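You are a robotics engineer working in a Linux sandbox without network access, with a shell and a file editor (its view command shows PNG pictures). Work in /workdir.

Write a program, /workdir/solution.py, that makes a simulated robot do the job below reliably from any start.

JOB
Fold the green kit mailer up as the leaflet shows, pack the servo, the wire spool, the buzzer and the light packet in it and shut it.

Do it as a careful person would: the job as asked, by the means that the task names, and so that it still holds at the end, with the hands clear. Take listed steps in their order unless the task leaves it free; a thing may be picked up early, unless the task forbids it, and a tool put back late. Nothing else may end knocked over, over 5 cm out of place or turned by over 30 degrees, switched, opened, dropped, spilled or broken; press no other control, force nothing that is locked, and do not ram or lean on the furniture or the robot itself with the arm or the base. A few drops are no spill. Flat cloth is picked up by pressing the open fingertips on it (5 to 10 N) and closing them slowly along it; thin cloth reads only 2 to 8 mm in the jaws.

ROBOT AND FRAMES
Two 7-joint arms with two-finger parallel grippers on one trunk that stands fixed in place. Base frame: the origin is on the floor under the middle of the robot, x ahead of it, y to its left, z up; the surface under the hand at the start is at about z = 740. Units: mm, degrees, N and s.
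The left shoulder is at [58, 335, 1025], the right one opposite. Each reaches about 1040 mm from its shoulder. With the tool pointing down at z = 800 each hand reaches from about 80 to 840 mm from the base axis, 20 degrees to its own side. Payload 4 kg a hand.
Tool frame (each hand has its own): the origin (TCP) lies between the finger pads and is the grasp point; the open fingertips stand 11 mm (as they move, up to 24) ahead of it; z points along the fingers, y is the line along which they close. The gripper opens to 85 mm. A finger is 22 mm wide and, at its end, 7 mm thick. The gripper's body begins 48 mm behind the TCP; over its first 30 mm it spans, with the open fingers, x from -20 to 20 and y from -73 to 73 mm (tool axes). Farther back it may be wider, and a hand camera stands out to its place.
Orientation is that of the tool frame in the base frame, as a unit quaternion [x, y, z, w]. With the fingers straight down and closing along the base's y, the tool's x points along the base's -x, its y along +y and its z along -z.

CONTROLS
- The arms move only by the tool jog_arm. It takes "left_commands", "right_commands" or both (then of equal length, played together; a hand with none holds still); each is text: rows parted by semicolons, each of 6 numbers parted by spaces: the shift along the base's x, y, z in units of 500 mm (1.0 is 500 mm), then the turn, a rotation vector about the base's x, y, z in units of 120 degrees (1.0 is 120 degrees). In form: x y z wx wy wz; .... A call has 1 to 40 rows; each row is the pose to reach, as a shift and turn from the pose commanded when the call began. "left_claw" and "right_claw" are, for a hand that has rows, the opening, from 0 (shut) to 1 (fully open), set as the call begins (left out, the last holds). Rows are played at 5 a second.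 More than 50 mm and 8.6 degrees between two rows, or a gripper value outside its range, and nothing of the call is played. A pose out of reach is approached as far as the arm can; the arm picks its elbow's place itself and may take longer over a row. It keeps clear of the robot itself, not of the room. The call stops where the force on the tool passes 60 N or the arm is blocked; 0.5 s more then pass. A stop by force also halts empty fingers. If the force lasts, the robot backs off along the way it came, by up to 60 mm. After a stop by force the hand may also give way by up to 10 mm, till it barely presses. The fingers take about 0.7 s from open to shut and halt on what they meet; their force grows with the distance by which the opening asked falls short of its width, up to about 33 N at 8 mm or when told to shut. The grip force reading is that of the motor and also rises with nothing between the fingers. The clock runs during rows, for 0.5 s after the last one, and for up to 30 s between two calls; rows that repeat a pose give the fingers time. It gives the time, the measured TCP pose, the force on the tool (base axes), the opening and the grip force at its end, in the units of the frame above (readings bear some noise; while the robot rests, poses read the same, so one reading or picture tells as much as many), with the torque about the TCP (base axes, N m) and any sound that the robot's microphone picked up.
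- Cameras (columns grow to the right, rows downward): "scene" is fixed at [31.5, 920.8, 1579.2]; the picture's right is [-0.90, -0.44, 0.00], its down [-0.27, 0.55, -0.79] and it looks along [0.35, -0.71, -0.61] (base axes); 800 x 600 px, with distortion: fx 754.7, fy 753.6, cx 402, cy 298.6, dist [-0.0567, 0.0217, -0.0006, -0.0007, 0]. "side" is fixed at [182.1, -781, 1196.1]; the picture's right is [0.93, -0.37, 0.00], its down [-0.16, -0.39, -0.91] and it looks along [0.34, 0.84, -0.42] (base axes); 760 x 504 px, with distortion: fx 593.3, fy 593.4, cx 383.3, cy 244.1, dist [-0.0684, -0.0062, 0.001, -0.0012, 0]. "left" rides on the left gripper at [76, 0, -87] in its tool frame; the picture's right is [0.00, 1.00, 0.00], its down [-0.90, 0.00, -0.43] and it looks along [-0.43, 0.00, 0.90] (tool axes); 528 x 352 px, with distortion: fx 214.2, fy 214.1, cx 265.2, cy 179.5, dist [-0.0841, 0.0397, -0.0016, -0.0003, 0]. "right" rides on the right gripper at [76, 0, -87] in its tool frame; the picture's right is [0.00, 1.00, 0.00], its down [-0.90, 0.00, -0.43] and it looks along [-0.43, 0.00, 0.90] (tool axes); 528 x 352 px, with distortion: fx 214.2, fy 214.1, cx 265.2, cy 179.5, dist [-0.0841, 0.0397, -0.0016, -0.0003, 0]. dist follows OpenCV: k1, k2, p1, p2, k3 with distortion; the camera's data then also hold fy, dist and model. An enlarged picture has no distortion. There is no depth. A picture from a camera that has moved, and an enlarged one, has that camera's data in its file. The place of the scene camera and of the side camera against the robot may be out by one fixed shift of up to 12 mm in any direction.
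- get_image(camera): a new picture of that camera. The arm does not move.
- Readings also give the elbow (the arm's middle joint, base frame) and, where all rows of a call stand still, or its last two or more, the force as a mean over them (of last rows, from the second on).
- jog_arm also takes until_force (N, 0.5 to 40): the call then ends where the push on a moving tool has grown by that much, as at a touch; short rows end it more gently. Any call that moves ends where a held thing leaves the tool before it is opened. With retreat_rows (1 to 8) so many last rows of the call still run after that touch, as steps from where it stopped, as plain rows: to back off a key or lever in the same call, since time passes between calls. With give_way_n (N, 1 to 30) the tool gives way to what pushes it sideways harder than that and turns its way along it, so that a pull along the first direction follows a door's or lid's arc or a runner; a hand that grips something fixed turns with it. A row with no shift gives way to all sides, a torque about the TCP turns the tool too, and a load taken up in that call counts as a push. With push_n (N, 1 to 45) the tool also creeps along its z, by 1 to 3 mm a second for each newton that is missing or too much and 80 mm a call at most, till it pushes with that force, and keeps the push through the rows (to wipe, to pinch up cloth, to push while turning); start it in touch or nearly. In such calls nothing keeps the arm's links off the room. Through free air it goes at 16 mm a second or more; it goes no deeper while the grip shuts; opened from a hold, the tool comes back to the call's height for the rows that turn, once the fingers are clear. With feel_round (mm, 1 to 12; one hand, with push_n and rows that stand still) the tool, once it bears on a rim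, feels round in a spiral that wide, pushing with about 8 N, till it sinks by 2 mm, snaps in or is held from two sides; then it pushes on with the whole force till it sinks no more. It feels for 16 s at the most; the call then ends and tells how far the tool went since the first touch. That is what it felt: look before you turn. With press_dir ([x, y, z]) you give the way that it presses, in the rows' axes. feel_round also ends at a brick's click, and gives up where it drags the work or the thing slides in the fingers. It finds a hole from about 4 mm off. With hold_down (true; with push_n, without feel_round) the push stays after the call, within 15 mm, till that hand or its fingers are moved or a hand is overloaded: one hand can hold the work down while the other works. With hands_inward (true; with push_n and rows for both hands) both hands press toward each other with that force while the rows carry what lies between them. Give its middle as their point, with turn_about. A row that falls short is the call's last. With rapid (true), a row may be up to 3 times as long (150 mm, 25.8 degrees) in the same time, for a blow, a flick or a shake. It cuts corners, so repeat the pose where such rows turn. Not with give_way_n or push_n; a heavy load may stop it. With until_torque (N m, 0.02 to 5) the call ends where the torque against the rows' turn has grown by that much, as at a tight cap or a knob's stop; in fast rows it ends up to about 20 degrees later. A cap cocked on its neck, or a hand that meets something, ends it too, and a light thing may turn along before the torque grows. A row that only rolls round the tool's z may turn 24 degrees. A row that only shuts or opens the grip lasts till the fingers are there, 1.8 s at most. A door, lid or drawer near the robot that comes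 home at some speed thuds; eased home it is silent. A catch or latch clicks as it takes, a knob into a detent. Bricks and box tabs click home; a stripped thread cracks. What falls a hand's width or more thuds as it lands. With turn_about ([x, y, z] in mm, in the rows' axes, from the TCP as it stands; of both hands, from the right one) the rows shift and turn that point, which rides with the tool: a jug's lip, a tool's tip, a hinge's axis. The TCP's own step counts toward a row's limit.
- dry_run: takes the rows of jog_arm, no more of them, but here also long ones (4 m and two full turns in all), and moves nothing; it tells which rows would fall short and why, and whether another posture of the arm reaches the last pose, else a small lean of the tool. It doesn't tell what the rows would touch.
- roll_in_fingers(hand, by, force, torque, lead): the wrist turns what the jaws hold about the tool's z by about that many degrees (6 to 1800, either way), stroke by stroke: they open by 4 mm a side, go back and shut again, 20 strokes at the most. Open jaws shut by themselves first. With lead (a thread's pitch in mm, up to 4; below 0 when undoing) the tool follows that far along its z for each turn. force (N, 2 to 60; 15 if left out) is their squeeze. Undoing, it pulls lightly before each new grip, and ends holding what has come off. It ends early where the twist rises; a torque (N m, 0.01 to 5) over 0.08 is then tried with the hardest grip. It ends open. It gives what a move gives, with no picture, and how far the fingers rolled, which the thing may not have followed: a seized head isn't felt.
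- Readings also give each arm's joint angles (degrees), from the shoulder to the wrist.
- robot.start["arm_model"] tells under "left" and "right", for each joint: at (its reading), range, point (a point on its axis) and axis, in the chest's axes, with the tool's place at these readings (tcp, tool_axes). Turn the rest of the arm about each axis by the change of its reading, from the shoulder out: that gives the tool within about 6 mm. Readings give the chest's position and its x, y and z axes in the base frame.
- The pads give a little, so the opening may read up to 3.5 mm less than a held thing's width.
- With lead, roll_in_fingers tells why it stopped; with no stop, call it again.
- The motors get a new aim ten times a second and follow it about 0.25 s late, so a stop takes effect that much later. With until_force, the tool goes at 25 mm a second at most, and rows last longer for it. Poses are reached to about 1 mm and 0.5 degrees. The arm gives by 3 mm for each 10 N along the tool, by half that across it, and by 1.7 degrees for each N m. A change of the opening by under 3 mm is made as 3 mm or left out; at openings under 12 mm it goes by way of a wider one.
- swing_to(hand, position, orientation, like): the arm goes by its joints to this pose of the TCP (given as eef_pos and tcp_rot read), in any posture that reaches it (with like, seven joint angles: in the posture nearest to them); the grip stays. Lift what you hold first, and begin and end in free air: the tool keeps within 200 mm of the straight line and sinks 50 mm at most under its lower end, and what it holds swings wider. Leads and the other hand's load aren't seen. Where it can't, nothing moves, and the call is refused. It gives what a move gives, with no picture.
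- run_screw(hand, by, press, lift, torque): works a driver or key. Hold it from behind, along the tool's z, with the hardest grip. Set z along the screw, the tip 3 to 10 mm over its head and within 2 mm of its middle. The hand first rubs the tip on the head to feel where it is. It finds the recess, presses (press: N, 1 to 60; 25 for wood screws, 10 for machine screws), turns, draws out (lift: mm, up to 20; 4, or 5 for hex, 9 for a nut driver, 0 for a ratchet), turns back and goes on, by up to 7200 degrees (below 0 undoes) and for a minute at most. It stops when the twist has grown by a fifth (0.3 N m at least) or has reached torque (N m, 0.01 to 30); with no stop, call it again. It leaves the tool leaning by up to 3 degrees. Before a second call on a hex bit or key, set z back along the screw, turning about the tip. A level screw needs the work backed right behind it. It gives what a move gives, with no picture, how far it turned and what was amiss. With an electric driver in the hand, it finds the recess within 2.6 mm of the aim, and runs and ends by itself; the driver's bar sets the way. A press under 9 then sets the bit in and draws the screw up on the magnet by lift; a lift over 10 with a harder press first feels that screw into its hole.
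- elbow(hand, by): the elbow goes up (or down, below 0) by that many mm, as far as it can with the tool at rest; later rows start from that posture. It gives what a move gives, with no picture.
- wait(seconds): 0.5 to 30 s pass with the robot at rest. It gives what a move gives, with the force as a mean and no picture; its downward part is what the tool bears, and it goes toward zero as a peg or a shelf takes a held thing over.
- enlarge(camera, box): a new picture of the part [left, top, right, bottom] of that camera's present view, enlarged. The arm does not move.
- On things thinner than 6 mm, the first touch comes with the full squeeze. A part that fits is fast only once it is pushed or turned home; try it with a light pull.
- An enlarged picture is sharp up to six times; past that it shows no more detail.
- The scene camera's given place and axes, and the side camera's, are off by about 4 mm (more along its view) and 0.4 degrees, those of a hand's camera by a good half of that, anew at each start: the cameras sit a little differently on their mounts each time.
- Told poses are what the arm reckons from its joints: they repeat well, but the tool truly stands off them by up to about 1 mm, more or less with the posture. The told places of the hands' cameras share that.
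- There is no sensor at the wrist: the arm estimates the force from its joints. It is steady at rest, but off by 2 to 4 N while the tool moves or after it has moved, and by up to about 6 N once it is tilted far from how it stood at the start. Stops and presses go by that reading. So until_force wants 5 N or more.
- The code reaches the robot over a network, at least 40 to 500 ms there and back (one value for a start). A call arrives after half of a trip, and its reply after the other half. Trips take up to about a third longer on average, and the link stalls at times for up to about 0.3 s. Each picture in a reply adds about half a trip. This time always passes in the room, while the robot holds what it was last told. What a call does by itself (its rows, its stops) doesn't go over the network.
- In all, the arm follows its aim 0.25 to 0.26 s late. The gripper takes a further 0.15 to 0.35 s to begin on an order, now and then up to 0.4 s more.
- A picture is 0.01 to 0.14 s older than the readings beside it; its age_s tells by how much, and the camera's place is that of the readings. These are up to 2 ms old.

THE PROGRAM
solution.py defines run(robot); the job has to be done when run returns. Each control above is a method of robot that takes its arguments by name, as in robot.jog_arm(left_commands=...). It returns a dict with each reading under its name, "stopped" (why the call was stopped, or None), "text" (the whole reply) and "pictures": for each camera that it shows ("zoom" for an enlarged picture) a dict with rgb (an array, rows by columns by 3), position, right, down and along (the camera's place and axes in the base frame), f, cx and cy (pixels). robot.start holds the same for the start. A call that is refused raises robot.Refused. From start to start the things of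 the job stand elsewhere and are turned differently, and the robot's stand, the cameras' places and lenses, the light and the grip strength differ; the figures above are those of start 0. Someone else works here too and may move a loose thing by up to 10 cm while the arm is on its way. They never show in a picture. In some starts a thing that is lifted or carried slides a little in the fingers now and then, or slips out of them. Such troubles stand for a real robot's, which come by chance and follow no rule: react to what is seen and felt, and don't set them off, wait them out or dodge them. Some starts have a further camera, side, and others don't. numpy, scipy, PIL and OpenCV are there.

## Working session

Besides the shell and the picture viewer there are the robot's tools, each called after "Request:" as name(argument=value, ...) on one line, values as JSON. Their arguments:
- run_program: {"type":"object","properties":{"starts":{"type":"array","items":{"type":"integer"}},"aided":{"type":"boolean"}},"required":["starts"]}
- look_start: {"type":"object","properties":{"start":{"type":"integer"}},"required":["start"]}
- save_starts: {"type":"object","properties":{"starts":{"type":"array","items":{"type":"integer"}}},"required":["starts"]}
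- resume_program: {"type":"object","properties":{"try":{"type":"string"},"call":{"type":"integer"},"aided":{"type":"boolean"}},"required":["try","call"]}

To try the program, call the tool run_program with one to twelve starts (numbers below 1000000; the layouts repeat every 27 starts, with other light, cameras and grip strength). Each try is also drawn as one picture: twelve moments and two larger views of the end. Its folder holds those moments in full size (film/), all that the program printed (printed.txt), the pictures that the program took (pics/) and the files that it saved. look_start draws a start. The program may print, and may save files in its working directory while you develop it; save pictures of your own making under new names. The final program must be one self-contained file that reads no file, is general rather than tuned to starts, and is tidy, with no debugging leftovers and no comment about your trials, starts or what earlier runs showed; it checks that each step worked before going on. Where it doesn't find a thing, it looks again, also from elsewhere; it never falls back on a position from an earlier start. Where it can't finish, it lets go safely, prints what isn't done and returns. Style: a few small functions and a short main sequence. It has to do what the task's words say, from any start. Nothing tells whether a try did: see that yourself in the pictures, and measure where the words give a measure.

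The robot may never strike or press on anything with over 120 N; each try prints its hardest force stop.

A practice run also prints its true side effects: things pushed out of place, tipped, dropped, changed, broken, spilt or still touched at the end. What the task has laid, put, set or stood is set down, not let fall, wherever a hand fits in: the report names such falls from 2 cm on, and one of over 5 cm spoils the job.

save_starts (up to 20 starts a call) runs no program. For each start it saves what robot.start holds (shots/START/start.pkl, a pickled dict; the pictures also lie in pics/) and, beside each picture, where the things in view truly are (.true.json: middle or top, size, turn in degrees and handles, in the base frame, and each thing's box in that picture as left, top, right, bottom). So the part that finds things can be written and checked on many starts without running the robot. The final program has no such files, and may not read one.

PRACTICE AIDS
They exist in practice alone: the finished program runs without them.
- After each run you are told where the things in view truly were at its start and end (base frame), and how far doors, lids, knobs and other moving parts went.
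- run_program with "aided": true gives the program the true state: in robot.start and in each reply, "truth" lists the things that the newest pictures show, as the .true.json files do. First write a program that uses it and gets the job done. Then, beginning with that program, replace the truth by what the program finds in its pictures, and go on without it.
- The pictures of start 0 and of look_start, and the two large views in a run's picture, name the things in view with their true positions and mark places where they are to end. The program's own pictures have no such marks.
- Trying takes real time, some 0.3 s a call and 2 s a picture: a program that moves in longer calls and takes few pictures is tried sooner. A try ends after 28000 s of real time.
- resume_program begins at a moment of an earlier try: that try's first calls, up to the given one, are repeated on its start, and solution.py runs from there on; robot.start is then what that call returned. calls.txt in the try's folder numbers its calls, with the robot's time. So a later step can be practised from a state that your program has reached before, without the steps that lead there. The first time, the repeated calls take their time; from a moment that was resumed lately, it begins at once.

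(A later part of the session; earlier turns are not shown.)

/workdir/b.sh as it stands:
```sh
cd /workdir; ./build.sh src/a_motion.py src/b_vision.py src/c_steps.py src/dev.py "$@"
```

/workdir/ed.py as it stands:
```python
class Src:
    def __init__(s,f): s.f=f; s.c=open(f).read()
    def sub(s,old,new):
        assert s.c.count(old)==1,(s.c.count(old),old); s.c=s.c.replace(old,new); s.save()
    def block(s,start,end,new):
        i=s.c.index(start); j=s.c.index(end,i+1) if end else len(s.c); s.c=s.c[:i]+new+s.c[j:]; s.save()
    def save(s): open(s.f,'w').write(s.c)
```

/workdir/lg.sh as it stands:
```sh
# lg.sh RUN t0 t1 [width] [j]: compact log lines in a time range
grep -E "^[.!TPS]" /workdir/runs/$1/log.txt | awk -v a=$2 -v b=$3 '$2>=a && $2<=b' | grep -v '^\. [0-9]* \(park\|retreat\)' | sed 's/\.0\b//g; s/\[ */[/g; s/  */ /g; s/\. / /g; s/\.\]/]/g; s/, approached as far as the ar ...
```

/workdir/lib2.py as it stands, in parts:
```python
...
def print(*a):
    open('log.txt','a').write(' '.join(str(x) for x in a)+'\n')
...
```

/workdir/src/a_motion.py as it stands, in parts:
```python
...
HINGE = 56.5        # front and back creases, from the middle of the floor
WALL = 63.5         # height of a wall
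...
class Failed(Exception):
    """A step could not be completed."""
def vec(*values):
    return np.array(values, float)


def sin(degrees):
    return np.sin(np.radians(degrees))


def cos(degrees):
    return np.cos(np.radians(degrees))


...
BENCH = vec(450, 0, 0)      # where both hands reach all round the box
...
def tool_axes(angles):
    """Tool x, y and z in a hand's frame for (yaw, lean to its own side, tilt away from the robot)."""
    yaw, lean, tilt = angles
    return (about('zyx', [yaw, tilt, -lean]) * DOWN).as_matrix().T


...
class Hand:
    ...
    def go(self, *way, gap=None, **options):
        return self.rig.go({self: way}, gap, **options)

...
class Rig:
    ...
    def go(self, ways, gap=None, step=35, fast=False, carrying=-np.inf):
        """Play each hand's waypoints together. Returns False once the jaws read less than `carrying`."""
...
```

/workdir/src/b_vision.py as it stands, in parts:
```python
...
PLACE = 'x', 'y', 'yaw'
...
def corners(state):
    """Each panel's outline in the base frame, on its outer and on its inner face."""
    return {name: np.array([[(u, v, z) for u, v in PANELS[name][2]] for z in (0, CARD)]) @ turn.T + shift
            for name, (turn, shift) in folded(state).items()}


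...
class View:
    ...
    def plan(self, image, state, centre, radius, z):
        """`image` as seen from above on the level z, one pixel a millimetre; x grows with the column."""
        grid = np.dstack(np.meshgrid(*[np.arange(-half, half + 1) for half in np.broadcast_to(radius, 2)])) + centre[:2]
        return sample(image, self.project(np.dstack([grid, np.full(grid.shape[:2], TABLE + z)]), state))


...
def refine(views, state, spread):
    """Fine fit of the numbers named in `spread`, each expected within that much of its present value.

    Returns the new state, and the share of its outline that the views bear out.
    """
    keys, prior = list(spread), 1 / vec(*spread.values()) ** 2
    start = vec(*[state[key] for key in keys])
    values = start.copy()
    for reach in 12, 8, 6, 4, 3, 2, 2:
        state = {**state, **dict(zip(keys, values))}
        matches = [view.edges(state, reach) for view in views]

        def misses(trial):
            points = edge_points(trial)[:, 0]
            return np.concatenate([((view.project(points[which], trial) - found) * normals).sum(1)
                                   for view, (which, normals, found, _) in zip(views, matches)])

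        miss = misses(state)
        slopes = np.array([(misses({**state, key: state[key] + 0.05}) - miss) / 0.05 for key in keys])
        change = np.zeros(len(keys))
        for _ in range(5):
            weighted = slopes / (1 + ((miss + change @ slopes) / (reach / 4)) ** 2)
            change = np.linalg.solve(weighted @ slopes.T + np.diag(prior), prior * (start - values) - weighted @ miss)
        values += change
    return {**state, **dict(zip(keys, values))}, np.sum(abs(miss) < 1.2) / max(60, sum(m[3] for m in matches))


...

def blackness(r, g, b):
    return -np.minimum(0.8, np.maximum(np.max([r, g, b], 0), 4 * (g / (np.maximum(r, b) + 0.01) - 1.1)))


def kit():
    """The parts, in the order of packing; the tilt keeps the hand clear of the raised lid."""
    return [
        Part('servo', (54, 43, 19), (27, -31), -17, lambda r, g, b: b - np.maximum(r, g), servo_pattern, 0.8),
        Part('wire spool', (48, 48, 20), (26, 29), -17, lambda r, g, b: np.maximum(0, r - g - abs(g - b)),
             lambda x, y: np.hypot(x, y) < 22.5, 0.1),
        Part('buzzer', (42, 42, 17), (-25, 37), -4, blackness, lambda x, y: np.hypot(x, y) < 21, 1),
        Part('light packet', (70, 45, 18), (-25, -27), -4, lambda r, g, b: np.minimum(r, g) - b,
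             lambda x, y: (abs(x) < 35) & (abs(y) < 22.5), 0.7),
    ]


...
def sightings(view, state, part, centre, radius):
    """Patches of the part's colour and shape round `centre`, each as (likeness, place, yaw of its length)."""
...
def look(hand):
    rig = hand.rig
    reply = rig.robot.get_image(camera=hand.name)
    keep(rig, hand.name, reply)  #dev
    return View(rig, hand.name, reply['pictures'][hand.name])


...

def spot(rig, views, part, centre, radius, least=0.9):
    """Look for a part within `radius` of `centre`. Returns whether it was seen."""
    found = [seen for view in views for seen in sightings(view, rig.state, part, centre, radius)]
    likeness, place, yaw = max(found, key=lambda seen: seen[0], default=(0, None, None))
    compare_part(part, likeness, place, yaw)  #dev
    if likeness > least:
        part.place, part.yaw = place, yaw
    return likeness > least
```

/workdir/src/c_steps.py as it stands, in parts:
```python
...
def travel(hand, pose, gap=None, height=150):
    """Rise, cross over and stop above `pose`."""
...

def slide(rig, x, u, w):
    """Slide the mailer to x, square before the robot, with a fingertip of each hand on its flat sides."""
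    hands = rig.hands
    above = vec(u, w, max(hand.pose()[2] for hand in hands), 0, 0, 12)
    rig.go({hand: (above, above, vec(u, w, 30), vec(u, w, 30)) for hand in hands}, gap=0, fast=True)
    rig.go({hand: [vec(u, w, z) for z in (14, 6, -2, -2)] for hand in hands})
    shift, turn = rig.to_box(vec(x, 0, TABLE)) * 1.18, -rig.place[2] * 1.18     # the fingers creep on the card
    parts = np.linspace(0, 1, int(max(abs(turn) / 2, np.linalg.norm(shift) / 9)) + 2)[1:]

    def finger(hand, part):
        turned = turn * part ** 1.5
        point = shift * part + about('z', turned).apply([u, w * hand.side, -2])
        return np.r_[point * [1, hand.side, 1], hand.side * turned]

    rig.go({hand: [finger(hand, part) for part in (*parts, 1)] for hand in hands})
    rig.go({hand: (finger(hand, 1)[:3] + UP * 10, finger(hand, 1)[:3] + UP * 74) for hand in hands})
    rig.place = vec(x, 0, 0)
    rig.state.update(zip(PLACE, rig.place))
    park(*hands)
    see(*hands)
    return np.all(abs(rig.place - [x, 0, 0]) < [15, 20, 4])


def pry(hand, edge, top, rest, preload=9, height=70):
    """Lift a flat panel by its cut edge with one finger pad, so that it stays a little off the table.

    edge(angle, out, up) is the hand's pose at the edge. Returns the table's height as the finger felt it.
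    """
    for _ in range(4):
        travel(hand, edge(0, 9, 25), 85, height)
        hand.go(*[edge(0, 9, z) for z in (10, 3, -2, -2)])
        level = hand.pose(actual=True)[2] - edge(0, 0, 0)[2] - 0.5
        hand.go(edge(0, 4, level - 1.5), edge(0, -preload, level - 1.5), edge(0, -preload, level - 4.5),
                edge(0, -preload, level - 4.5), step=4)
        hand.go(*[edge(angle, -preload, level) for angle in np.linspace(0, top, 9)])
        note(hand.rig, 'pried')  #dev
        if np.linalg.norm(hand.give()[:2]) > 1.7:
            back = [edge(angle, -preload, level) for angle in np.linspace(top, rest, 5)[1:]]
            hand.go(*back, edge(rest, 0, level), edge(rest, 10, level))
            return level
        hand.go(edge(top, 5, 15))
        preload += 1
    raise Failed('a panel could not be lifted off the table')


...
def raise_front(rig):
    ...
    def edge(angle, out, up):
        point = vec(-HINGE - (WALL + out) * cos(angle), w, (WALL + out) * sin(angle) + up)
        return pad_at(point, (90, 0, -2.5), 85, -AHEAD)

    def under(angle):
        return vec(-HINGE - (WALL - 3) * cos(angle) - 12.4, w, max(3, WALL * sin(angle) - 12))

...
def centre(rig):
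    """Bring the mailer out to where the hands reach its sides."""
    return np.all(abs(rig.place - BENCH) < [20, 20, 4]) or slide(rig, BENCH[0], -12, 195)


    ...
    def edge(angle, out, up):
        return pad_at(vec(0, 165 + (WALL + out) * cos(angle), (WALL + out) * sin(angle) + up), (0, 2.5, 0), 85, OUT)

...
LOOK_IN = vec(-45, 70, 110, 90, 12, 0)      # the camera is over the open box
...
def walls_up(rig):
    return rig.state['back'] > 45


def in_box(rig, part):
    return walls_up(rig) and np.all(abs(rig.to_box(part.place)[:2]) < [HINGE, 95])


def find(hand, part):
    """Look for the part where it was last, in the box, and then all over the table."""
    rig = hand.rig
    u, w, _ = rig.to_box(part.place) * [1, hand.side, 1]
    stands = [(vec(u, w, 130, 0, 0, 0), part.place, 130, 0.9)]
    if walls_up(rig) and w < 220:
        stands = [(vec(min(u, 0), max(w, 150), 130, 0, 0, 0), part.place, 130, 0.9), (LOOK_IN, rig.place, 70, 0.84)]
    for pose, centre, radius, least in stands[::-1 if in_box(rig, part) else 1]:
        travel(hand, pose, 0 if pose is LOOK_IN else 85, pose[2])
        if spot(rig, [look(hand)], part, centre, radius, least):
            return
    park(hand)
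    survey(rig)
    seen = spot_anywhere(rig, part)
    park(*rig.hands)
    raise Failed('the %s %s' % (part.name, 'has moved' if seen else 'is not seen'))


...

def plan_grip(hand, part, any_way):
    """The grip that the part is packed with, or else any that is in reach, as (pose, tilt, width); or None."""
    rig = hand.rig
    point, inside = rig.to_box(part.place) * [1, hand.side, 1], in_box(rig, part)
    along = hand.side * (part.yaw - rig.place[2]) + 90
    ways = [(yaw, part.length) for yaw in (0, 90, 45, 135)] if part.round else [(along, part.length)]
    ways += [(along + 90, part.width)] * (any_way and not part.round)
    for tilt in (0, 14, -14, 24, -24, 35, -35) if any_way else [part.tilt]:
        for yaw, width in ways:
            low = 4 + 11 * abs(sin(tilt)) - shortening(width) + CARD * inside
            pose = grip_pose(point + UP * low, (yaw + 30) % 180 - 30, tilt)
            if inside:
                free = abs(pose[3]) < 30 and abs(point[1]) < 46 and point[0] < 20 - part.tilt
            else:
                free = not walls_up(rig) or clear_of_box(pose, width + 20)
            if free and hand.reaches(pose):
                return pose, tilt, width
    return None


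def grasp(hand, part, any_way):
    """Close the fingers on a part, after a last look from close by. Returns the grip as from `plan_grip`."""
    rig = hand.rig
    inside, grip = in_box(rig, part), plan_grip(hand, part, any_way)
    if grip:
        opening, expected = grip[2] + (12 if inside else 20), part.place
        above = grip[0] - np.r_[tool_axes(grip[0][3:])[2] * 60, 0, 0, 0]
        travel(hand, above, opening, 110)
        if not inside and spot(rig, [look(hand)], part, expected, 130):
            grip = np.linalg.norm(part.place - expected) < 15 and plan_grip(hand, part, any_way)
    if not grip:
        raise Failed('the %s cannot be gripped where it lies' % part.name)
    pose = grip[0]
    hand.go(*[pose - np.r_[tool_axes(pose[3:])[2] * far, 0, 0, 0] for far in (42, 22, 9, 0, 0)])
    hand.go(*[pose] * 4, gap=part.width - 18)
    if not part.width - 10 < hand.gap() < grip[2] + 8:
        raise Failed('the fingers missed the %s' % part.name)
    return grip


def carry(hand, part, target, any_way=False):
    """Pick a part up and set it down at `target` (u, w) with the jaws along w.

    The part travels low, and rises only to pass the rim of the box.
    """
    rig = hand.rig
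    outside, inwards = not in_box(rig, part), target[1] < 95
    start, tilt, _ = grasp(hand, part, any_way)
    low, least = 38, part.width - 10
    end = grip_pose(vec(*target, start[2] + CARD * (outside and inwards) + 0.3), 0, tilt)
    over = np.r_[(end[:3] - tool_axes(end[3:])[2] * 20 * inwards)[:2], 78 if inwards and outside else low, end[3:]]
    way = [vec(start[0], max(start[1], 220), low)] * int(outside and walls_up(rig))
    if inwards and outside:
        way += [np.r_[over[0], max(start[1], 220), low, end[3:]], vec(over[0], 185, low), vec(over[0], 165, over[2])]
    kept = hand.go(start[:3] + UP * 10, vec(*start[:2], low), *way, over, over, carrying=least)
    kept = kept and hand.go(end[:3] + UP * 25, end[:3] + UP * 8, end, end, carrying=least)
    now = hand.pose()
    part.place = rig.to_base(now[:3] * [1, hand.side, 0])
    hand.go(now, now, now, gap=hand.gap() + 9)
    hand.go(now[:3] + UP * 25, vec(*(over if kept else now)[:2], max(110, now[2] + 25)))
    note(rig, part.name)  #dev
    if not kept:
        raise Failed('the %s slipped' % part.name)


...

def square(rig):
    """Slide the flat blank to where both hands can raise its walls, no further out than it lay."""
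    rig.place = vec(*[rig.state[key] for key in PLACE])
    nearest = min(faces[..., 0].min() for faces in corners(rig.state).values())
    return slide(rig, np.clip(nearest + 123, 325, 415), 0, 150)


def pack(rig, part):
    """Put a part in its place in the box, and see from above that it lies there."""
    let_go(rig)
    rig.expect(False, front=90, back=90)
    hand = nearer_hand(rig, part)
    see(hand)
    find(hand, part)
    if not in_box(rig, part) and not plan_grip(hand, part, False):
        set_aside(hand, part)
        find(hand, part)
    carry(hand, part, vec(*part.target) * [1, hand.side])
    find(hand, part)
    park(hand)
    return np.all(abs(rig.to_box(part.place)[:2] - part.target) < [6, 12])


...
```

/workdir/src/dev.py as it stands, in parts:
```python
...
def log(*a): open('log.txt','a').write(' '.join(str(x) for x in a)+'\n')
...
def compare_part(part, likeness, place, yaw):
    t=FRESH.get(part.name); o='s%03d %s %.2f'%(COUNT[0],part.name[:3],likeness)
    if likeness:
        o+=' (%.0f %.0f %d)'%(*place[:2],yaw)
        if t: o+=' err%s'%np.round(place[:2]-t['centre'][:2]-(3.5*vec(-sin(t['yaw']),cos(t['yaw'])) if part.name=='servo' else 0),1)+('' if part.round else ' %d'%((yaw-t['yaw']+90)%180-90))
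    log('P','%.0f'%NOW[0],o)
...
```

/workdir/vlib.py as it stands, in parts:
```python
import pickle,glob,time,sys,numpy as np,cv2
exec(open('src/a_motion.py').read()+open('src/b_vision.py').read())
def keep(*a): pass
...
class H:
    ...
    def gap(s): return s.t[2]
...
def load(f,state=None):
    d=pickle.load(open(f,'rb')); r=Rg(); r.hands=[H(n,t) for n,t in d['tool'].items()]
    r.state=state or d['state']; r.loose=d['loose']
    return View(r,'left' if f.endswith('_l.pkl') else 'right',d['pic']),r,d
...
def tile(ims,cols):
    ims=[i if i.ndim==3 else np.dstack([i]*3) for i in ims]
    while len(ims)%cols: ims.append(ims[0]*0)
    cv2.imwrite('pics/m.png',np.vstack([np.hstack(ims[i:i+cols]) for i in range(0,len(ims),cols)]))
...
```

```bash
cd /workdir; grep -E '^V' runs/049_start37/log.txt | awk '$2>100 && $2<215' | cut -c1-100; t=$(grep -E '^S.*roll the right' runs/049_start43/log.txt | awk '{print $2}'); ./lg.sh 049_start43 $((t+15)) $((t+46)) 125 | grep -v travel | sed -E 's/; L[A-Z]+ -?[0-9]+//g; s/; R[BF]E [0-9]*//g; s/; [FB]W [0-9]*//g' | head -30; grep -E '^V' runs/049_start43/log.txt | awk -v t=$t '$2>=t-1 && $2<t+50' | cut -c1-60
```

```text
V 106 s018 q0.97 (417.3 1.2 0.4) err(-0.7 -0.8 0.4)
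V 118 s019 q0.99 (417.7 0.3 0.4) err(-0.3 -1.7 0.4)
V 160 s020 q0.92 (420.0 -0.0 1.1) err(-0.0 -1.0 0.1) FW16[8] LFE-7 RFE-8
V 164 s021 q0.98 (420.4 -0.5 1.0) err(0.4 -1.5 0.0) FW8 LFE0 RFE-0
V 210 s022 q0.97 (420.9 -1.1 1.6) err(-0.1 -1.1 0.6) FW90 LFE-28 RFE-28
 457 roll r 0.7 79.4 37 0 8 -8 F[0 0 4] e[0.4 0 1.6] g42
 458 roll r 0.5 82.3 29.8 0 2 -8 F[0 -1 3] e[0.3 -0.1 0.9] g36
 459 roll r 0.3 84.9 26 0 0 -8 F[-1 -1 1] e[0.1 -0.6 1.2] g31
 460 roll r 0.4 89.9 26.5 0 0 -8 F[0 -3 1] e[0.3 0.4 1.1] g22
 462 roll r 0.1 96.9 28.6 0 0 -8 F[-1 -1 4] e[0.1 1.4 2.7] g9
T 462 squeezed : box 451 -3 yaw 0; RWT 69; RIW 111; ROW 90
 464 roll r 0.1 96.7 28.4 0 -0 -8 F[-7 5 38] e[0.1 1.2 17.5] g9
 466 roll r 1.2 96.5 24 -0 -0 -8 F[-4 5 32] e[1.2 1 14.1] g9
T 466 dragged : box 451 -3 yaw 0; RIW 106; ROW 90; RWT 74
 468 roll r 1.2 96.5 20.8 -0 -0 -7 F[-2 3 23] e[1.2 1 10.9] g9
T 468 dragged : box 451 -3 yaw 0; RIW 104; ROW 90; RWT 77
 470 roll r 1.6 96.6 18.2 -0 -0 -7 F[0 2 18] e[1.6 1.1 8.3] g9
T 470 dragged : box 451 -3 yaw 0; RIW 102; ROW 90; RWT 78
 472 roll r 1.7 96.7 16.2 -0 0 -7 F[1 1 13] e[1.6 1.2 6.3] g9
T 472 dragged : box 451 -3 yaw 0; RIW 101; ROW 90; RWT 79
 475 roll r 1.6 96.9 14.7 -0 0 -7 F[1 2 12] e[1.5 1.4 4.8] g9
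T 475 dragged : box 451 -3 yaw 0; RIW 101; ROW 90; RWT 80
 476 roll r 1.5 96.9 14.7 -0 0 -7 F[-1 -1 2] e[-0.1 0 0 ] g9
 478 roll r 2.5 97.1 15.5 -0 -0 -8 F[0 0 1] e[1 0.2 0.9] g35
 479 roll r -8 97.5 95.6 -0 0 -8 F[0 0 -1] e[0.7 0.5 0.9] g35
! 484 roll_side r 0.3 93.4 66.6 -0 0 -8 F[-5 0 21] e[0.3 -0.6 9.6] g0 heard: click, click
T 484 topped : box 451 -3 yaw 0; RWT 85; RIW 95; ROW 90
 485 roll_side r -0.5 94 110.3 -0 0 -8 F[0 0 1] e[-0.5 -0 0.3] g0
S 488 call 198 roll the left side in
V 442 s039 q0.52 (451.5 -1.2 -0.2) err(1.5 -0.2 -0.2) FW88[8
V 488 s040 q0.67 (451.2 -2.4 0.3) err(0.2 0.6 0.3) FW88 BW87
```

```bash
cd /workdir; cat > t10.py <<'E'
from vlib import *
ims=[]
for run in sorted(glob.glob('runs/04[89]_*')):
    st=pickle.load(open(sorted(glob.glob(run+'/c*.ck'))[1],'rb'))['state']
    V=[load(f,st)[0] for f in sorted(glob.glob(run+'/s00[1-4]_*.pkl'))]
    out=[]
    for v,s in zip(V[:2],(1,-1)):
        p=v.plan(v.channels[2]/v.white,st,vec(240,s*220),(130,220),0)
        g=np.diff(cv2.GaussianBlur(p,(0,0),2),axis=1)
        out+=[110+int(np.argmax(np.median(g[a:b],0))) for a,b in ((0,441),(0,150),(290,441))]
        im=v.plan(v.rgb,st,vec(240,s*220),(130,220),0)[:,:,::-1].astype('u1').copy(); im[::6,out[-3]-110]=(0,0,255)
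        if s==1: ims.append(cv2.resize(im,None,fx=.4,fy=.4))
    near=min(f[...,0].min() for f in corners(st).values())
    print(run[5:],out,'nearest %d'%near)
tile(ims,12)
E
python3 t10.py
```

```text
048_start1 [185, 182, 185, 184, 184, 184] nearest 164
048_start11 [334, 334, 334, 335, 336, 335] nearest 354
048_start13 [186, 186, 187, 184, 183, 184] nearest 224
048_start7 [186, 185, 186, 184, 184, 184] nearest 236
049_start13 [186, 186, 187, 183, 183, 184] nearest 224
049_start30 [184, 184, 184, 183, 183, 183] nearest 213
049_start33 [285, 284, 284, 284, 193, 284] nearest 292
049_start36 [285, 285, 285, 285, 193, 284] nearest 296
049_start37 [284, 284, 284, 284, 193, 284] nearest 304
049_start42 [284, 285, 285, 285, 193, 285] nearest 285
049_start43 [185, 185, 185, 184, 184, 184] nearest 186
049_start52 [235, 235, 235, 235, 193, 235] nearest 252
```

View /workdir/pics/m.png

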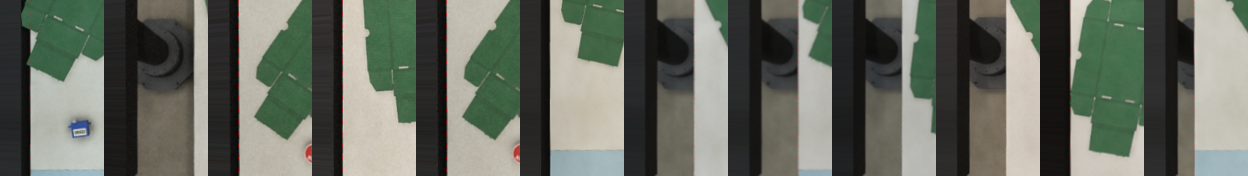

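```bash
cd /workdir; python3 - <<'E'
from ed import Src
v=Src('src/b_vision.py')
v.block('def blackness(r, g, b):','def kit():','''def blackness(*channels):
    _, middle, strongest = np.sort(channels, 0)
    return -np.minimum(0.8, np.maximum(strongest, 4 * (strongest / (middle + 0.01) - 1.1)))


''')
v.block('def spot(rig, views',None,'''def spot(rig, views, part, centre, radius):
    """Look for a part within `radius` of `centre`; where it was expected, less likeness will do."""
    def merit(seen):
        return seen[0] + 0.06 * (part.place is not None and np.linalg.norm(seen[1] - part.place) < 15)

    found = [seen for view in views for seen in sightings(view, rig.state, part, centre, radius)]
    compare_part(part, *max(found, key=merit, default=(0, None, None)))  #dev
    found = [seen for seen in found if merit(seen) > 0.9]
    if found:
        _, part.place, part.yaw = max(found, key=merit)
    return bool(found)


def table_edge(rig, views):
    """How far out the table begins: at the last step in brightness that runs right across the views."""
    strips = [view.plan(view.channels[2] / view.white, rig.state, vec(250, view.origin[1]), (130, 220), 0)
              for view in views]
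    steps = abs(np.diff(cv2.GaussianBlur(np.median(np.vstack(strips), 0), (0, 0), 2).ravel()))
    return 118 + np.flatnonzero(steps > 0.4 * steps.max())[-1]
''')
c=Src('src/c_steps.py')
c.sub("return np.all(abs(rig.place - [x, 0, 0]) < [15, 20, 4])","return lies_at(rig, x)")
c.sub('''def slide(rig, x, u, w):''','''def lies_at(rig, x):
    return np.all(abs(rig.place - [x, 0, 0]) < [9, 20, 4])


def slide(rig, x, u, w):''')
c.sub("return np.all(abs(rig.place - BENCH) < [20, 20, 4]) or slide","return lies_at(rig, BENCH[0]) or slide")
c.block('def square(rig):','def pack(rig, part):','''def square(rig):
    """Slide the flat blank to where both hands reach its walls.

    The finger that pries the front wall must land on the table, or else pass well outside its edge.
    """
    rig.place, edge = vec(*[rig.state[key] for key in PLACE]), table_edge(rig, rig.overview[:2])
    log('E', 0, 'edge', edge)  #dev
    return slide(rig, np.clip(edge + (146 if edge < 260 else 84), 325, 440), 0, 150)


''')
c.sub("        return vec(-HINGE - (WALL - 3) * cos(angle) - 12.4, w, max(3, WALL * sin(angle) - 12))",
"""        reach = WALL - np.interp(angle, (20, 45), (6, 3))
        return vec(-HINGE - reach * cos(angle) - 12.4, w, max(3, WALL * sin(angle) - 12))""")
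c.sub("""    stands = [(vec(u, w, 130, 0, 0, 0), part.place, 130, 0.9)]
    if walls_up(rig) and w < 220:
        stands = [(vec(min(u, 0), max(w, 150), 130, 0, 0, 0), part.place, 130, 0.9), (LOOK_IN, rig.place, 70, 0.84)]
    for pose, centre, radius, least in stands[::-1 if in_box(rig, part) else 1]:
        travel(hand, pose, 0 if pose is LOOK_IN else 85, pose[2])
        if spot(rig, [look(hand)], part, centre, radius, least):""","""    stands = [(vec(u, w, 130, 0, 0, 0), part.place, 130)]
    if walls_up(rig) and w < 220:
        stands = [(vec(min(u, 0), max(w, 150), 130, 0, 0, 0), part.place, 130), (LOOK_IN, rig.place, 80)]
    for pose, centre, radius in stands[::-1 if in_box(rig, part) else 1]:
        travel(hand, pose, 0 if pose is LOOK_IN else 85, pose[2])
        if spot(rig, [look(hand)], part, centre, radius):""")
c.sub("def plan_grip(hand, part, any_way):","def plan_grip(hand, part, any_way, near=60):")
c.sub('''"""The grip that the part is packed with, or else any that is in reach, as (pose, tilt, width); or None."""''',
'''"""The grip that the part is packed with, or else any in reach, as (pose, tilt, width); or None.

    Of the two ways round, the one whose yaw is nearer to `near` is taken.
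    """''')
c.sub("(yaw + 30) % 180 - 30, tilt)","near + (yaw - near + 90) % 180 - 90, tilt)")
c.block('def grasp(hand, part, any_way):','def carry(','''def grasp(hand, part, any_way):
    """Close the fingers on a part, after a last look from close by. Returns the grip as from `plan_grip`."""
    def short_of(pose, distance):
        return pose - np.r_[tool_axes(pose[3:])[2] * distance, 0, 0, 0]

    rig = hand.rig
    inside, grip = in_box(rig, part), plan_grip(hand, part, any_way)
    if not grip:
        raise Failed('the %s cannot be gripped where it lies' % part.name)
    travel(hand, short_of(grip[0], 60), grip[2] + (12 if inside else 20), 110)
    if not inside:
        expected = part.place
        if not spot(rig, [look(hand)], part, expected, 130) or np.linalg.norm(part.place - expected) > 15:
            raise Failed('the %s has moved' % part.name)
        closer = plan_grip(hand, part, any_way, grip[0][3])
        grip = closer if closer and closer[1:] == grip[1:] else grip
    hand.go(*[short_of(grip[0], distance) for distance in (42, 22, 9, 0, 0)])
    hand.go(*[grip[0]] * 4, gap=part.width - 18)
    if not part.width - 10 < hand.gap() < grip[2] + 8:
        raise Failed('the fingers missed the %s' % part.name)
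    return grip


''')
c.sub("    for _ in range(4):\n        try:","    for _ in range(6):\n        try:")
c.sub("    for _ in range(5):\n        if hand.clicks < 2:","    for _ in range(4):\n        if hand.clicks < 2:")
E
cat > t10.py <<'E'
from vlib import *
for run in sorted(glob.glob('runs/04[89]_*')):
    st=pickle.load(open(sorted(glob.glob(run+'/c*.ck'))[1],'rb'))['state']
    L=[load(f,st) for f in sorted(glob.glob(run+'/s00[1-2]_*.pkl'))]
    print(table_edge(L[0][1],[l[0] for l in L]),end=' ')
E
python3 t10.py; python3 t8.py q
```

```text
186 336 186 322 186 185 286 286 286 286 186 236 049_start33/s059_pack_r.pkl buzzer in [0.92 1.77 0.86] 
049_start36/s054_pack_l.pkl servo in [0.95 5.4  0.  ] 
049_start36/s063_pack_r.pkl buzzer in [0.   0.   0.68] 
049_start37/s060_pack_r.pkl buzzer  [0.99 1.   0.86] 
049_start37/s062_pack_r.pkl buzzer  [0.9  3.16 0.8 ] 
049_start43/s013_make_room_r.pkl buzzer  [0.99 1.   0.86] 
049_start43/s057_pack_r.pkl buzzer  [0.99 1.   0.87] 
049_start43/s058_pack_r.pkl buzzer  [0.99 1.41 0.86] 
049_start52/s018_make_room_r.pkl buzzer  [0.   0.   0.78] 
('servo', np.True_) 9 true min 0.94 med 0.95 err max 5.4 false max 0.00
('wire spool', np.True_) 9 true min 0.97 med 0.98 err max 1.3 false max 0.00
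('buzzer', False) 46 true min 0.00 med 0.99 err max 3.2 false max 0.87
('buzzer', np.True_) 15 true min 0.00 med 0.94 err max 2.9 false max 0.86
('light packet', np.True_) 7 true min 0.97 med 0.99 err max 3.2 false max 0.00
```

```bash
cd /workdir; python3 - <<'E'
from ed import Src
v=Src('src/b_vision.py')
v.sub("np.median(np.vstack(strips), 0)","np.percentile(np.vstack(strips), 85, 0)")
d=Src('src/dev.py')
d.sub("-(3.5*vec(-sin(t['yaw']),cos(t['yaw'])) if part.name=='servo' else 0)","")
E
python3 t10.py; ./b.sh; timeout 550 python3 fake2.py 24 2>&1 | tail -5
```

```text
185 336 185 186 185 185 286 286 286 286 185 236 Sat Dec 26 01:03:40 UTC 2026
                                                               ~~~~~~~~~~^^^^^^^^^^^^^^^^^^^^^^^
  File "/workdir/solution.py", line 568, in table_edge
    return 118 + np.flatnonzero(steps > 0.4 * steps.max())[-1]
                 ~~~~~~~~~~~~~~~~~~~~~~~~~~~~~~~~~~~~~~~~~^^^^
IndexError: index -1 is out of bounds for axis 0 with size 0
```

```bash
cd /workdir; python3 - <<'E'
from ed import Src
v=Src('src/b_vision.py')
v.sub("118 + np.flatnonzero(steps > 0.4 * steps.max())[-1]","118 + max(np.flatnonzero(steps > 0.4 * steps.max() + 0.005), default=0)")
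E
python3 t10.py; ./b.sh; timeout 550 python3 fake2.py 24 2>&1 | tail -3
```

```text
185 335 185 185 184 184 286 286 285 286 185 236 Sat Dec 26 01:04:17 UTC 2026
Trouble: the servo has moved
Not done: pack the servo; pack the wire spool; pack the buzzer; pack the light packet; bend the left wing; bend the right wing; bend the tuck flap; shut the lid
536.6000000000003 261
```

```bash
cd /workdir; python3 - <<'E'
from ed import Src
v=Src('src/b_vision.py')
v.sub('''def spot(rig, views, part, centre, radius):
    """Look for a part within `radius` of `centre`; where it was expected, less likeness will do."""''','''def spot(rig, views, part, centre, radius, trust=0.06):
    """Look for a part within `radius` of `centre`; where it was expected, its likeness may fall short by `trust`."""''')
v.sub("seen[0] + 0.06 * (","seen[0] + trust * (")
c=Src('src/c_steps.py')
c.sub("if not spot(rig, [look(hand)], part, expected, 130) or","if not spot(rig, [look(hand)], part, expected, 130, 0.16) or")
E
./b.sh; timeout 550 python3 fake2.py 24 2>&1 | tail -3
```

```text
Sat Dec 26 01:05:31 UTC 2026
The mailer is folded, packed and shut.
705.4 321
```

Request:
run_program(starts=[42,33,36,29,31,32,35,39,41,44,45,38], aided=true)

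```text
start 42: the program ran to its end; ended at 840 s after 356 calls; force stops 0; side effects: none; picture: runs/050_start42/film.png
truly, at the start (base frame, mm): green kit mailer middle [446.0, 33.0, 741.0], turned -119.0 degrees; servo middle [585.0, 407.0, 749.0], turned -78.0 degrees; green kit mailer inside top [449.0, 31.0, 743.0], turned -119.0 degrees; wire spool middle [697.0, 258.0, 750.0], turned 170.0 degrees; buzzer middle [714.0, -352.0, 748.0], turned 9.0 degrees; light packet middle [372.0, -341.0, 749.0], turned -91.0 degrees; green kit mailer left wall top middle [525.0, 177.0, 741.0], turned to 0.0 degrees (shut 90.0, open 0.0); green kit mailer left outer wall middle [509.0, 147.0, 741.0], turned to -0.0 degrees (shut 90.0, open 0.0); green kit mailer left inner wall middle [542.0, 207.0, 741.0], turned to 0.0 degrees (shut 90.0, open 0.0); green kit mailer left front ear middle [428.0, 180.0, 741.0], turned to -0.0 degrees (shut 90.0, open 0.0); green kit mailer left back ear middle [580.0, 96.0, 741.0], turned to 0.0 degrees (shut 90.0, open 0.0); green kit mailer right back ear middle [463.0, -114.0, 741.0], turned to 0.0 degrees (shut 90.0, open 0.0); green kit mailer right wall top middle [366.0, -111.0, 741.0], turned to 0.0 degrees (shut 90.0, open 0.0); green kit mailer right inner wall middle [349.0, -141.0, 741.0], turned to 0.0 degrees (shut 90.0, open 0.0); green kit mailer right outer wall middle [383.0, -81.0, 741.0], turned to -0.0 degrees (shut 90.0, open 0.0); green kit mailer right lid wing middle [545.0, -148.0, 741.0], turned to 0.0 degrees (shut 90.0, open 0.0)
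truly, at the end (base frame, mm): green kit mailer middle [449.0, -4.0, 741.0], turned -90.0 degrees; servo middle [475.0, -36.0, 752.0], turned -91.0 degrees; green kit mailer inside top [453.0, -4.0, 743.0], turned -90.0 degrees; wire spool middle [476.0, 27.0, 753.0], turned 171.0 degrees; buzzer middle [425.0, 43.0, 751.0], turned 8.0 degrees; light packet middle [424.0, -26.0, 752.0], turned -90.0 degrees; green kit mailer left wall top middle [449.0, 91.0, 804.0], turned to 92.8 degrees (shut 90.0, open 0.0); green kit mailer right wall top middle [449.0, -99.0, 805.0], turned to 83.7 degrees (shut 90.0, open 0.0); green kit mailer left outer wall middle [448.0, 95.0, 773.0], turned to 89.6 degrees (shut 90.0, open 0.0); green kit mailer right outer wall middle [449.0, -102.0, 773.0], turned to 89.6 degrees (shut 90.0, open 0.0); green kit mailer left front ear middle [417.0, 91.0, 772.0], turned to 89.5 degrees (shut 90.0, open 0.0); green kit mailer left lid wing middle [449.0, 83.0, 779.0], turned to 90.2 degrees (shut 90.0, open 0.0); green kit mailer left inner wall middle [449.0, 87.0, 773.0], turned to 86.5 degrees (shut 90.0, open 0.0); green kit mailer right inner wall middle [449.0, -95.0, 774.0], turned to 95.6 degrees (shut 90.0, open 0.0); green kit mailer right front ear middle [418.0, -99.0, 772.0], turned to 89.5 degrees (shut 90.0, open 0.0); green kit mailer right lid wing middle [450.0, -90.0, 779.0], turned to 92.1 degrees (shut 90.0, open 0.0)
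truly, parts that move: green kit mailer left wall top turns from 90 (shut) to 0 (open) degrees: 0 at the start, -0.6 to 98.5 on the way, 92.8 at the end; green kit mailer left outer wall turns from 90 (shut) to 0 (open) degrees: -0 at the start, -0.1 to 90.4 on the way, 89.6 at the end; green kit mailer left inner wall turns from 90 (shut) to 0 (open) degrees: 0 at the start, 0 to 110.3 on the way, 86.5 at the end; green kit mailer left front ear turns from 90 (shut) to 0 (open) degrees: -0 at the start, -53.1 to 142.6 on the way, 89.5 at the end; green kit mailer left back ear turns from 90 (shut) to 0 (open) degrees: 0 at the start, -69.5 to 143.2 on the way, 89.5 at the end; green kit mailer right back ear turns from 90 (shut) to 0 (open) degrees: 0 at the start, -69.5 to 143.9 on the way, 89.5 at the end; green kit mailer right wall top turns from 90 (shut) to 0 (open) degrees: 0 at the start, -0.2 to 89.5 on the way, 83.7 at the end; green kit mailer right inner wall turns from 90 (shut) to 0 (open) degrees: 0 at the start, 0 to 109.8 on the way, 95.6 at the end
The mailer is folded, packed and shut.

start 33: the program ran to its end; ended at 950 s after 366 calls; force stops 0; side effects: none; picture: runs/050_start33/film.png
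truly, at the start (base frame, mm): green kit mailer middle [449.0, 10.0, 741.0], turned -116.0 degrees; servo middle [594.0, 272.0, 749.0], turned -177.0 degrees; green kit mailer inside top [453.0, 8.0, 743.0], turned -116.0 degrees; wire spool middle [617.0, 391.0, 750.0], turned 46.0 degrees; buzzer middle [611.0, -266.0, 748.0], turned 90.0 degrees; light packet middle [374.0, -277.0, 749.0], turned -44.0 degrees; green kit mailer left inner wall middle [536.0, 189.0, 741.0], turned to 0.0 degrees (shut 90.0, open 0.0); green kit mailer left wall top middle [521.0, 158.0, 741.0], turned to 0.0 degrees (shut 90.0, open 0.0); green kit mailer left outer wall middle [506.0, 126.0, 741.0], turned to -0.0 degrees (shut 90.0, open 0.0); green kit mailer left front ear middle [424.0, 155.0, 741.0], turned to -0.0 degrees (shut 90.0, open 0.0); green kit mailer right lid wing middle [559.0, -166.0, 741.0], turned to 0.0 degrees (shut 90.0, open 0.0); green kit mailer right back ear middle [475.0, -136.0, 741.0], turned to 0.0 degrees (shut 90.0, open 0.0); green kit mailer left back ear middle [580.0, 80.0, 741.0], turned to 0.0 degrees (shut 90.0, open 0.0); green kit mailer right wall top middle [377.0, -139.0, 741.0], turned to 0.0 degrees (shut 90.0, open 0.0); green kit mailer right inner wall middle [362.0, -170.0, 741.0], turned to 0.0 degrees (shut 90.0, open 0.0); green kit mailer right outer wall middle [393.0, -107.0, 741.0], turned to -0.0 degrees (shut 90.0, open 0.0)
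truly, at the end (base frame, mm): green kit mailer middle [449.0, 1.0, 742.0], turned -91.0 degrees; servo middle [478.0, -34.0, 752.0], turned 90.0 degrees; green kit mailer inside top [453.0, 1.0, 743.0], turned -91.0 degrees; wire spool middle [477.0, 29.0, 753.0], turned 44.0 degrees; buzzer middle [427.0, 48.0, 752.0], turned 92.0 degrees; light packet middle [425.0, -21.0, 752.0], turned 89.0 degrees; green kit mailer right wall top middle [448.0, -94.0, 805.0], turned to 82.9 degrees (shut 90.0, open 0.0); green kit mailer left wall top middle [451.0, 96.0, 804.0], turned to 94.9 degrees (shut 90.0, open 0.0); green kit mailer right outer wall middle [448.0, -98.0, 773.0], turned to 89.6 degrees (shut 90.0, open 0.0); green kit mailer left outer wall middle [451.0, 99.0, 773.0], turned to 89.6 degrees (shut 90.0, open 0.0); green kit mailer right front ear middle [416.0, -94.0, 772.0], turned to 89.5 degrees (shut 90.0, open 0.0); green kit mailer right inner wall middle [448.0, -90.0, 774.0], turned to 96.4 degrees (shut 90.0, open 0.0); green kit mailer left front ear middle [419.0, 96.0, 772.0], turned to 89.5 degrees (shut 90.0, open 0.0); green kit mailer left inner wall middle [451.0, 93.0, 773.0], turned to 85.3 degrees (shut 90.0, open 0.0); green kit mailer right lid wing middle [449.0, -84.0, 779.0], turned to 94.0 degrees (shut 90.0, open 0.0); green kit mailer right back ear middle [479.0, -95.0, 771.0], turned to 89.5 degrees (shut 90.0, open 0.0)
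truly, parts that move: green kit mailer left inner wall turns from 90 (shut) to 0 (open) degrees: 0 at the start, 0 to 108.3 on the way, 85.3 at the end; green kit mailer left wall top turns from 90 (shut) to 0 (open) degrees: 0 at the start, -0.5 to 98.6 on the way, 94.9 at the end; green kit mailer left outer wall turns from 90 (shut) to 0 (open) degrees: -0 at the start, -0.1 to 90.4 on the way, 89.6 at the end; green kit mailer left front ear turns from 90 (shut) to 0 (open) degrees: -0 at the start, -56.6 to 142.7 on the way, 89.5 at the end; green kit mailer right lid wing turns from 90 (shut) to 0 (open) degrees: 0 at the start, -0.7 to 161.8 on the way, 94 at the end; green kit mailer right back ear turns from 90 (shut) to 0 (open) degrees: 0 at the start, -64.1 to 144.1 on the way, 89.5 at the end; green kit mailer left back ear turns from 90 (shut) to 0 (open) degrees: 0 at the start, -64.1 to 143.4 on the way, 89.5 at the end; green kit mailer right wall top turns from 90 (shut) to 0 (open) degrees: 0 at the start, -0.3 to 91.4 on the way, 82.9 at the end
Trouble: the servo has moved
The mailer is folded, packed and shut.

start 36: the program ran to its end; ended at 934 s after 420 calls; force stops 0; side effects: none; picture: runs/050_start36/film.png
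truly, at the start (base frame, mm): green kit mailer middle [452.0, -46.0, 741.0], turned -65.0 degrees; servo middle [556.0, 279.0, 749.0], turned -121.0 degrees; green kit mailer inside top [456.0, -44.0, 743.0], turned -65.0 degrees; wire spool middle [466.0, 256.0, 750.0], turned 56.0 degrees; buzzer middle [662.0, -185.0, 748.0], turned 149.0 degrees; light packet middle [395.0, -298.0, 749.0], turned 77.0 degrees; green kit mailer right inner wall middle [536.0, -226.0, 741.0], turned to 0.0 degrees (shut 90.0, open 0.0); green kit mailer right wall top middle [522.0, -195.0, 741.0], turned to 0.0 degrees (shut 90.0, open 0.0); green kit mailer right front ear middle [424.0, -191.0, 741.0], turned to -0.0 degrees (shut 90.0, open 0.0); green kit mailer right outer wall middle [507.0, -164.0, 741.0], turned to -0.0 degrees (shut 90.0, open 0.0); green kit mailer left lid wing middle [564.0, 128.0, 741.0], turned to 0.0 degrees (shut 90.0, open 0.0); green kit mailer left back ear middle [480.0, 100.0, 741.0], turned to 0.0 degrees (shut 90.0, open 0.0); green kit mailer right back ear middle [581.0, -118.0, 741.0], turned to 0.0 degrees (shut 90.0, open 0.0); green kit mailer front wall middle [373.0, -83.0, 741.0], turned to 0.0 degrees (shut 90.0, open 0.0); green kit mailer left inner wall middle [368.0, 135.0, 741.0], turned to 0.0 degrees (shut 90.0, open 0.0); green kit mailer left wall top middle [383.0, 104.0, 741.0], turned to 0.0 degrees (shut 90.0, open 0.0)
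truly, at the end (base frame, mm): green kit mailer middle [452.0, -3.0, 741.0], turned -90.0 degrees; servo middle [479.0, -38.0, 752.0], turned -92.0 degrees; green kit mailer inside top [456.0, -3.0, 743.0], turned -90.0 degrees; wire spool middle [479.0, 26.0, 753.0], turned 56.0 degrees; buzzer middle [430.0, 42.0, 751.0], turned 100.0 degrees; light packet middle [427.0, -26.0, 752.0], turned 90.0 degrees; green kit mailer left wall top middle [452.0, 92.0, 804.0], turned to 94.1 degrees (shut 90.0, open 0.0); green kit mailer right wall top middle [453.0, -99.0, 805.0], turned to 87.1 degrees (shut 90.0, open 0.0); green kit mailer left outer wall middle [452.0, 95.0, 773.0], turned to 89.6 degrees (shut 90.0, open 0.0); green kit mailer right outer wall middle [453.0, -102.0, 773.0], turned to 89.6 degrees (shut 90.0, open 0.0); green kit mailer left front ear middle [420.0, 91.0, 772.0], turned to 89.5 degrees (shut 90.0, open 0.0); green kit mailer left inner wall middle [452.0, 88.0, 773.0], turned to 85.2 degrees (shut 90.0, open 0.0); green kit mailer left lid wing middle [453.0, 83.0, 779.0], turned to 91.6 degrees (shut 90.0, open 0.0); green kit mailer right front ear middle [421.0, -99.0, 772.0], turned to 89.5 degrees (shut 90.0, open 0.0); green kit mailer right inner wall middle [453.0, -95.0, 774.0], turned to 92.3 degrees (shut 90.0, open 0.0); green kit mailer left back ear middle [482.0, 92.0, 771.0], turned to 89.5 degrees (shut 90.0, open 0.0)
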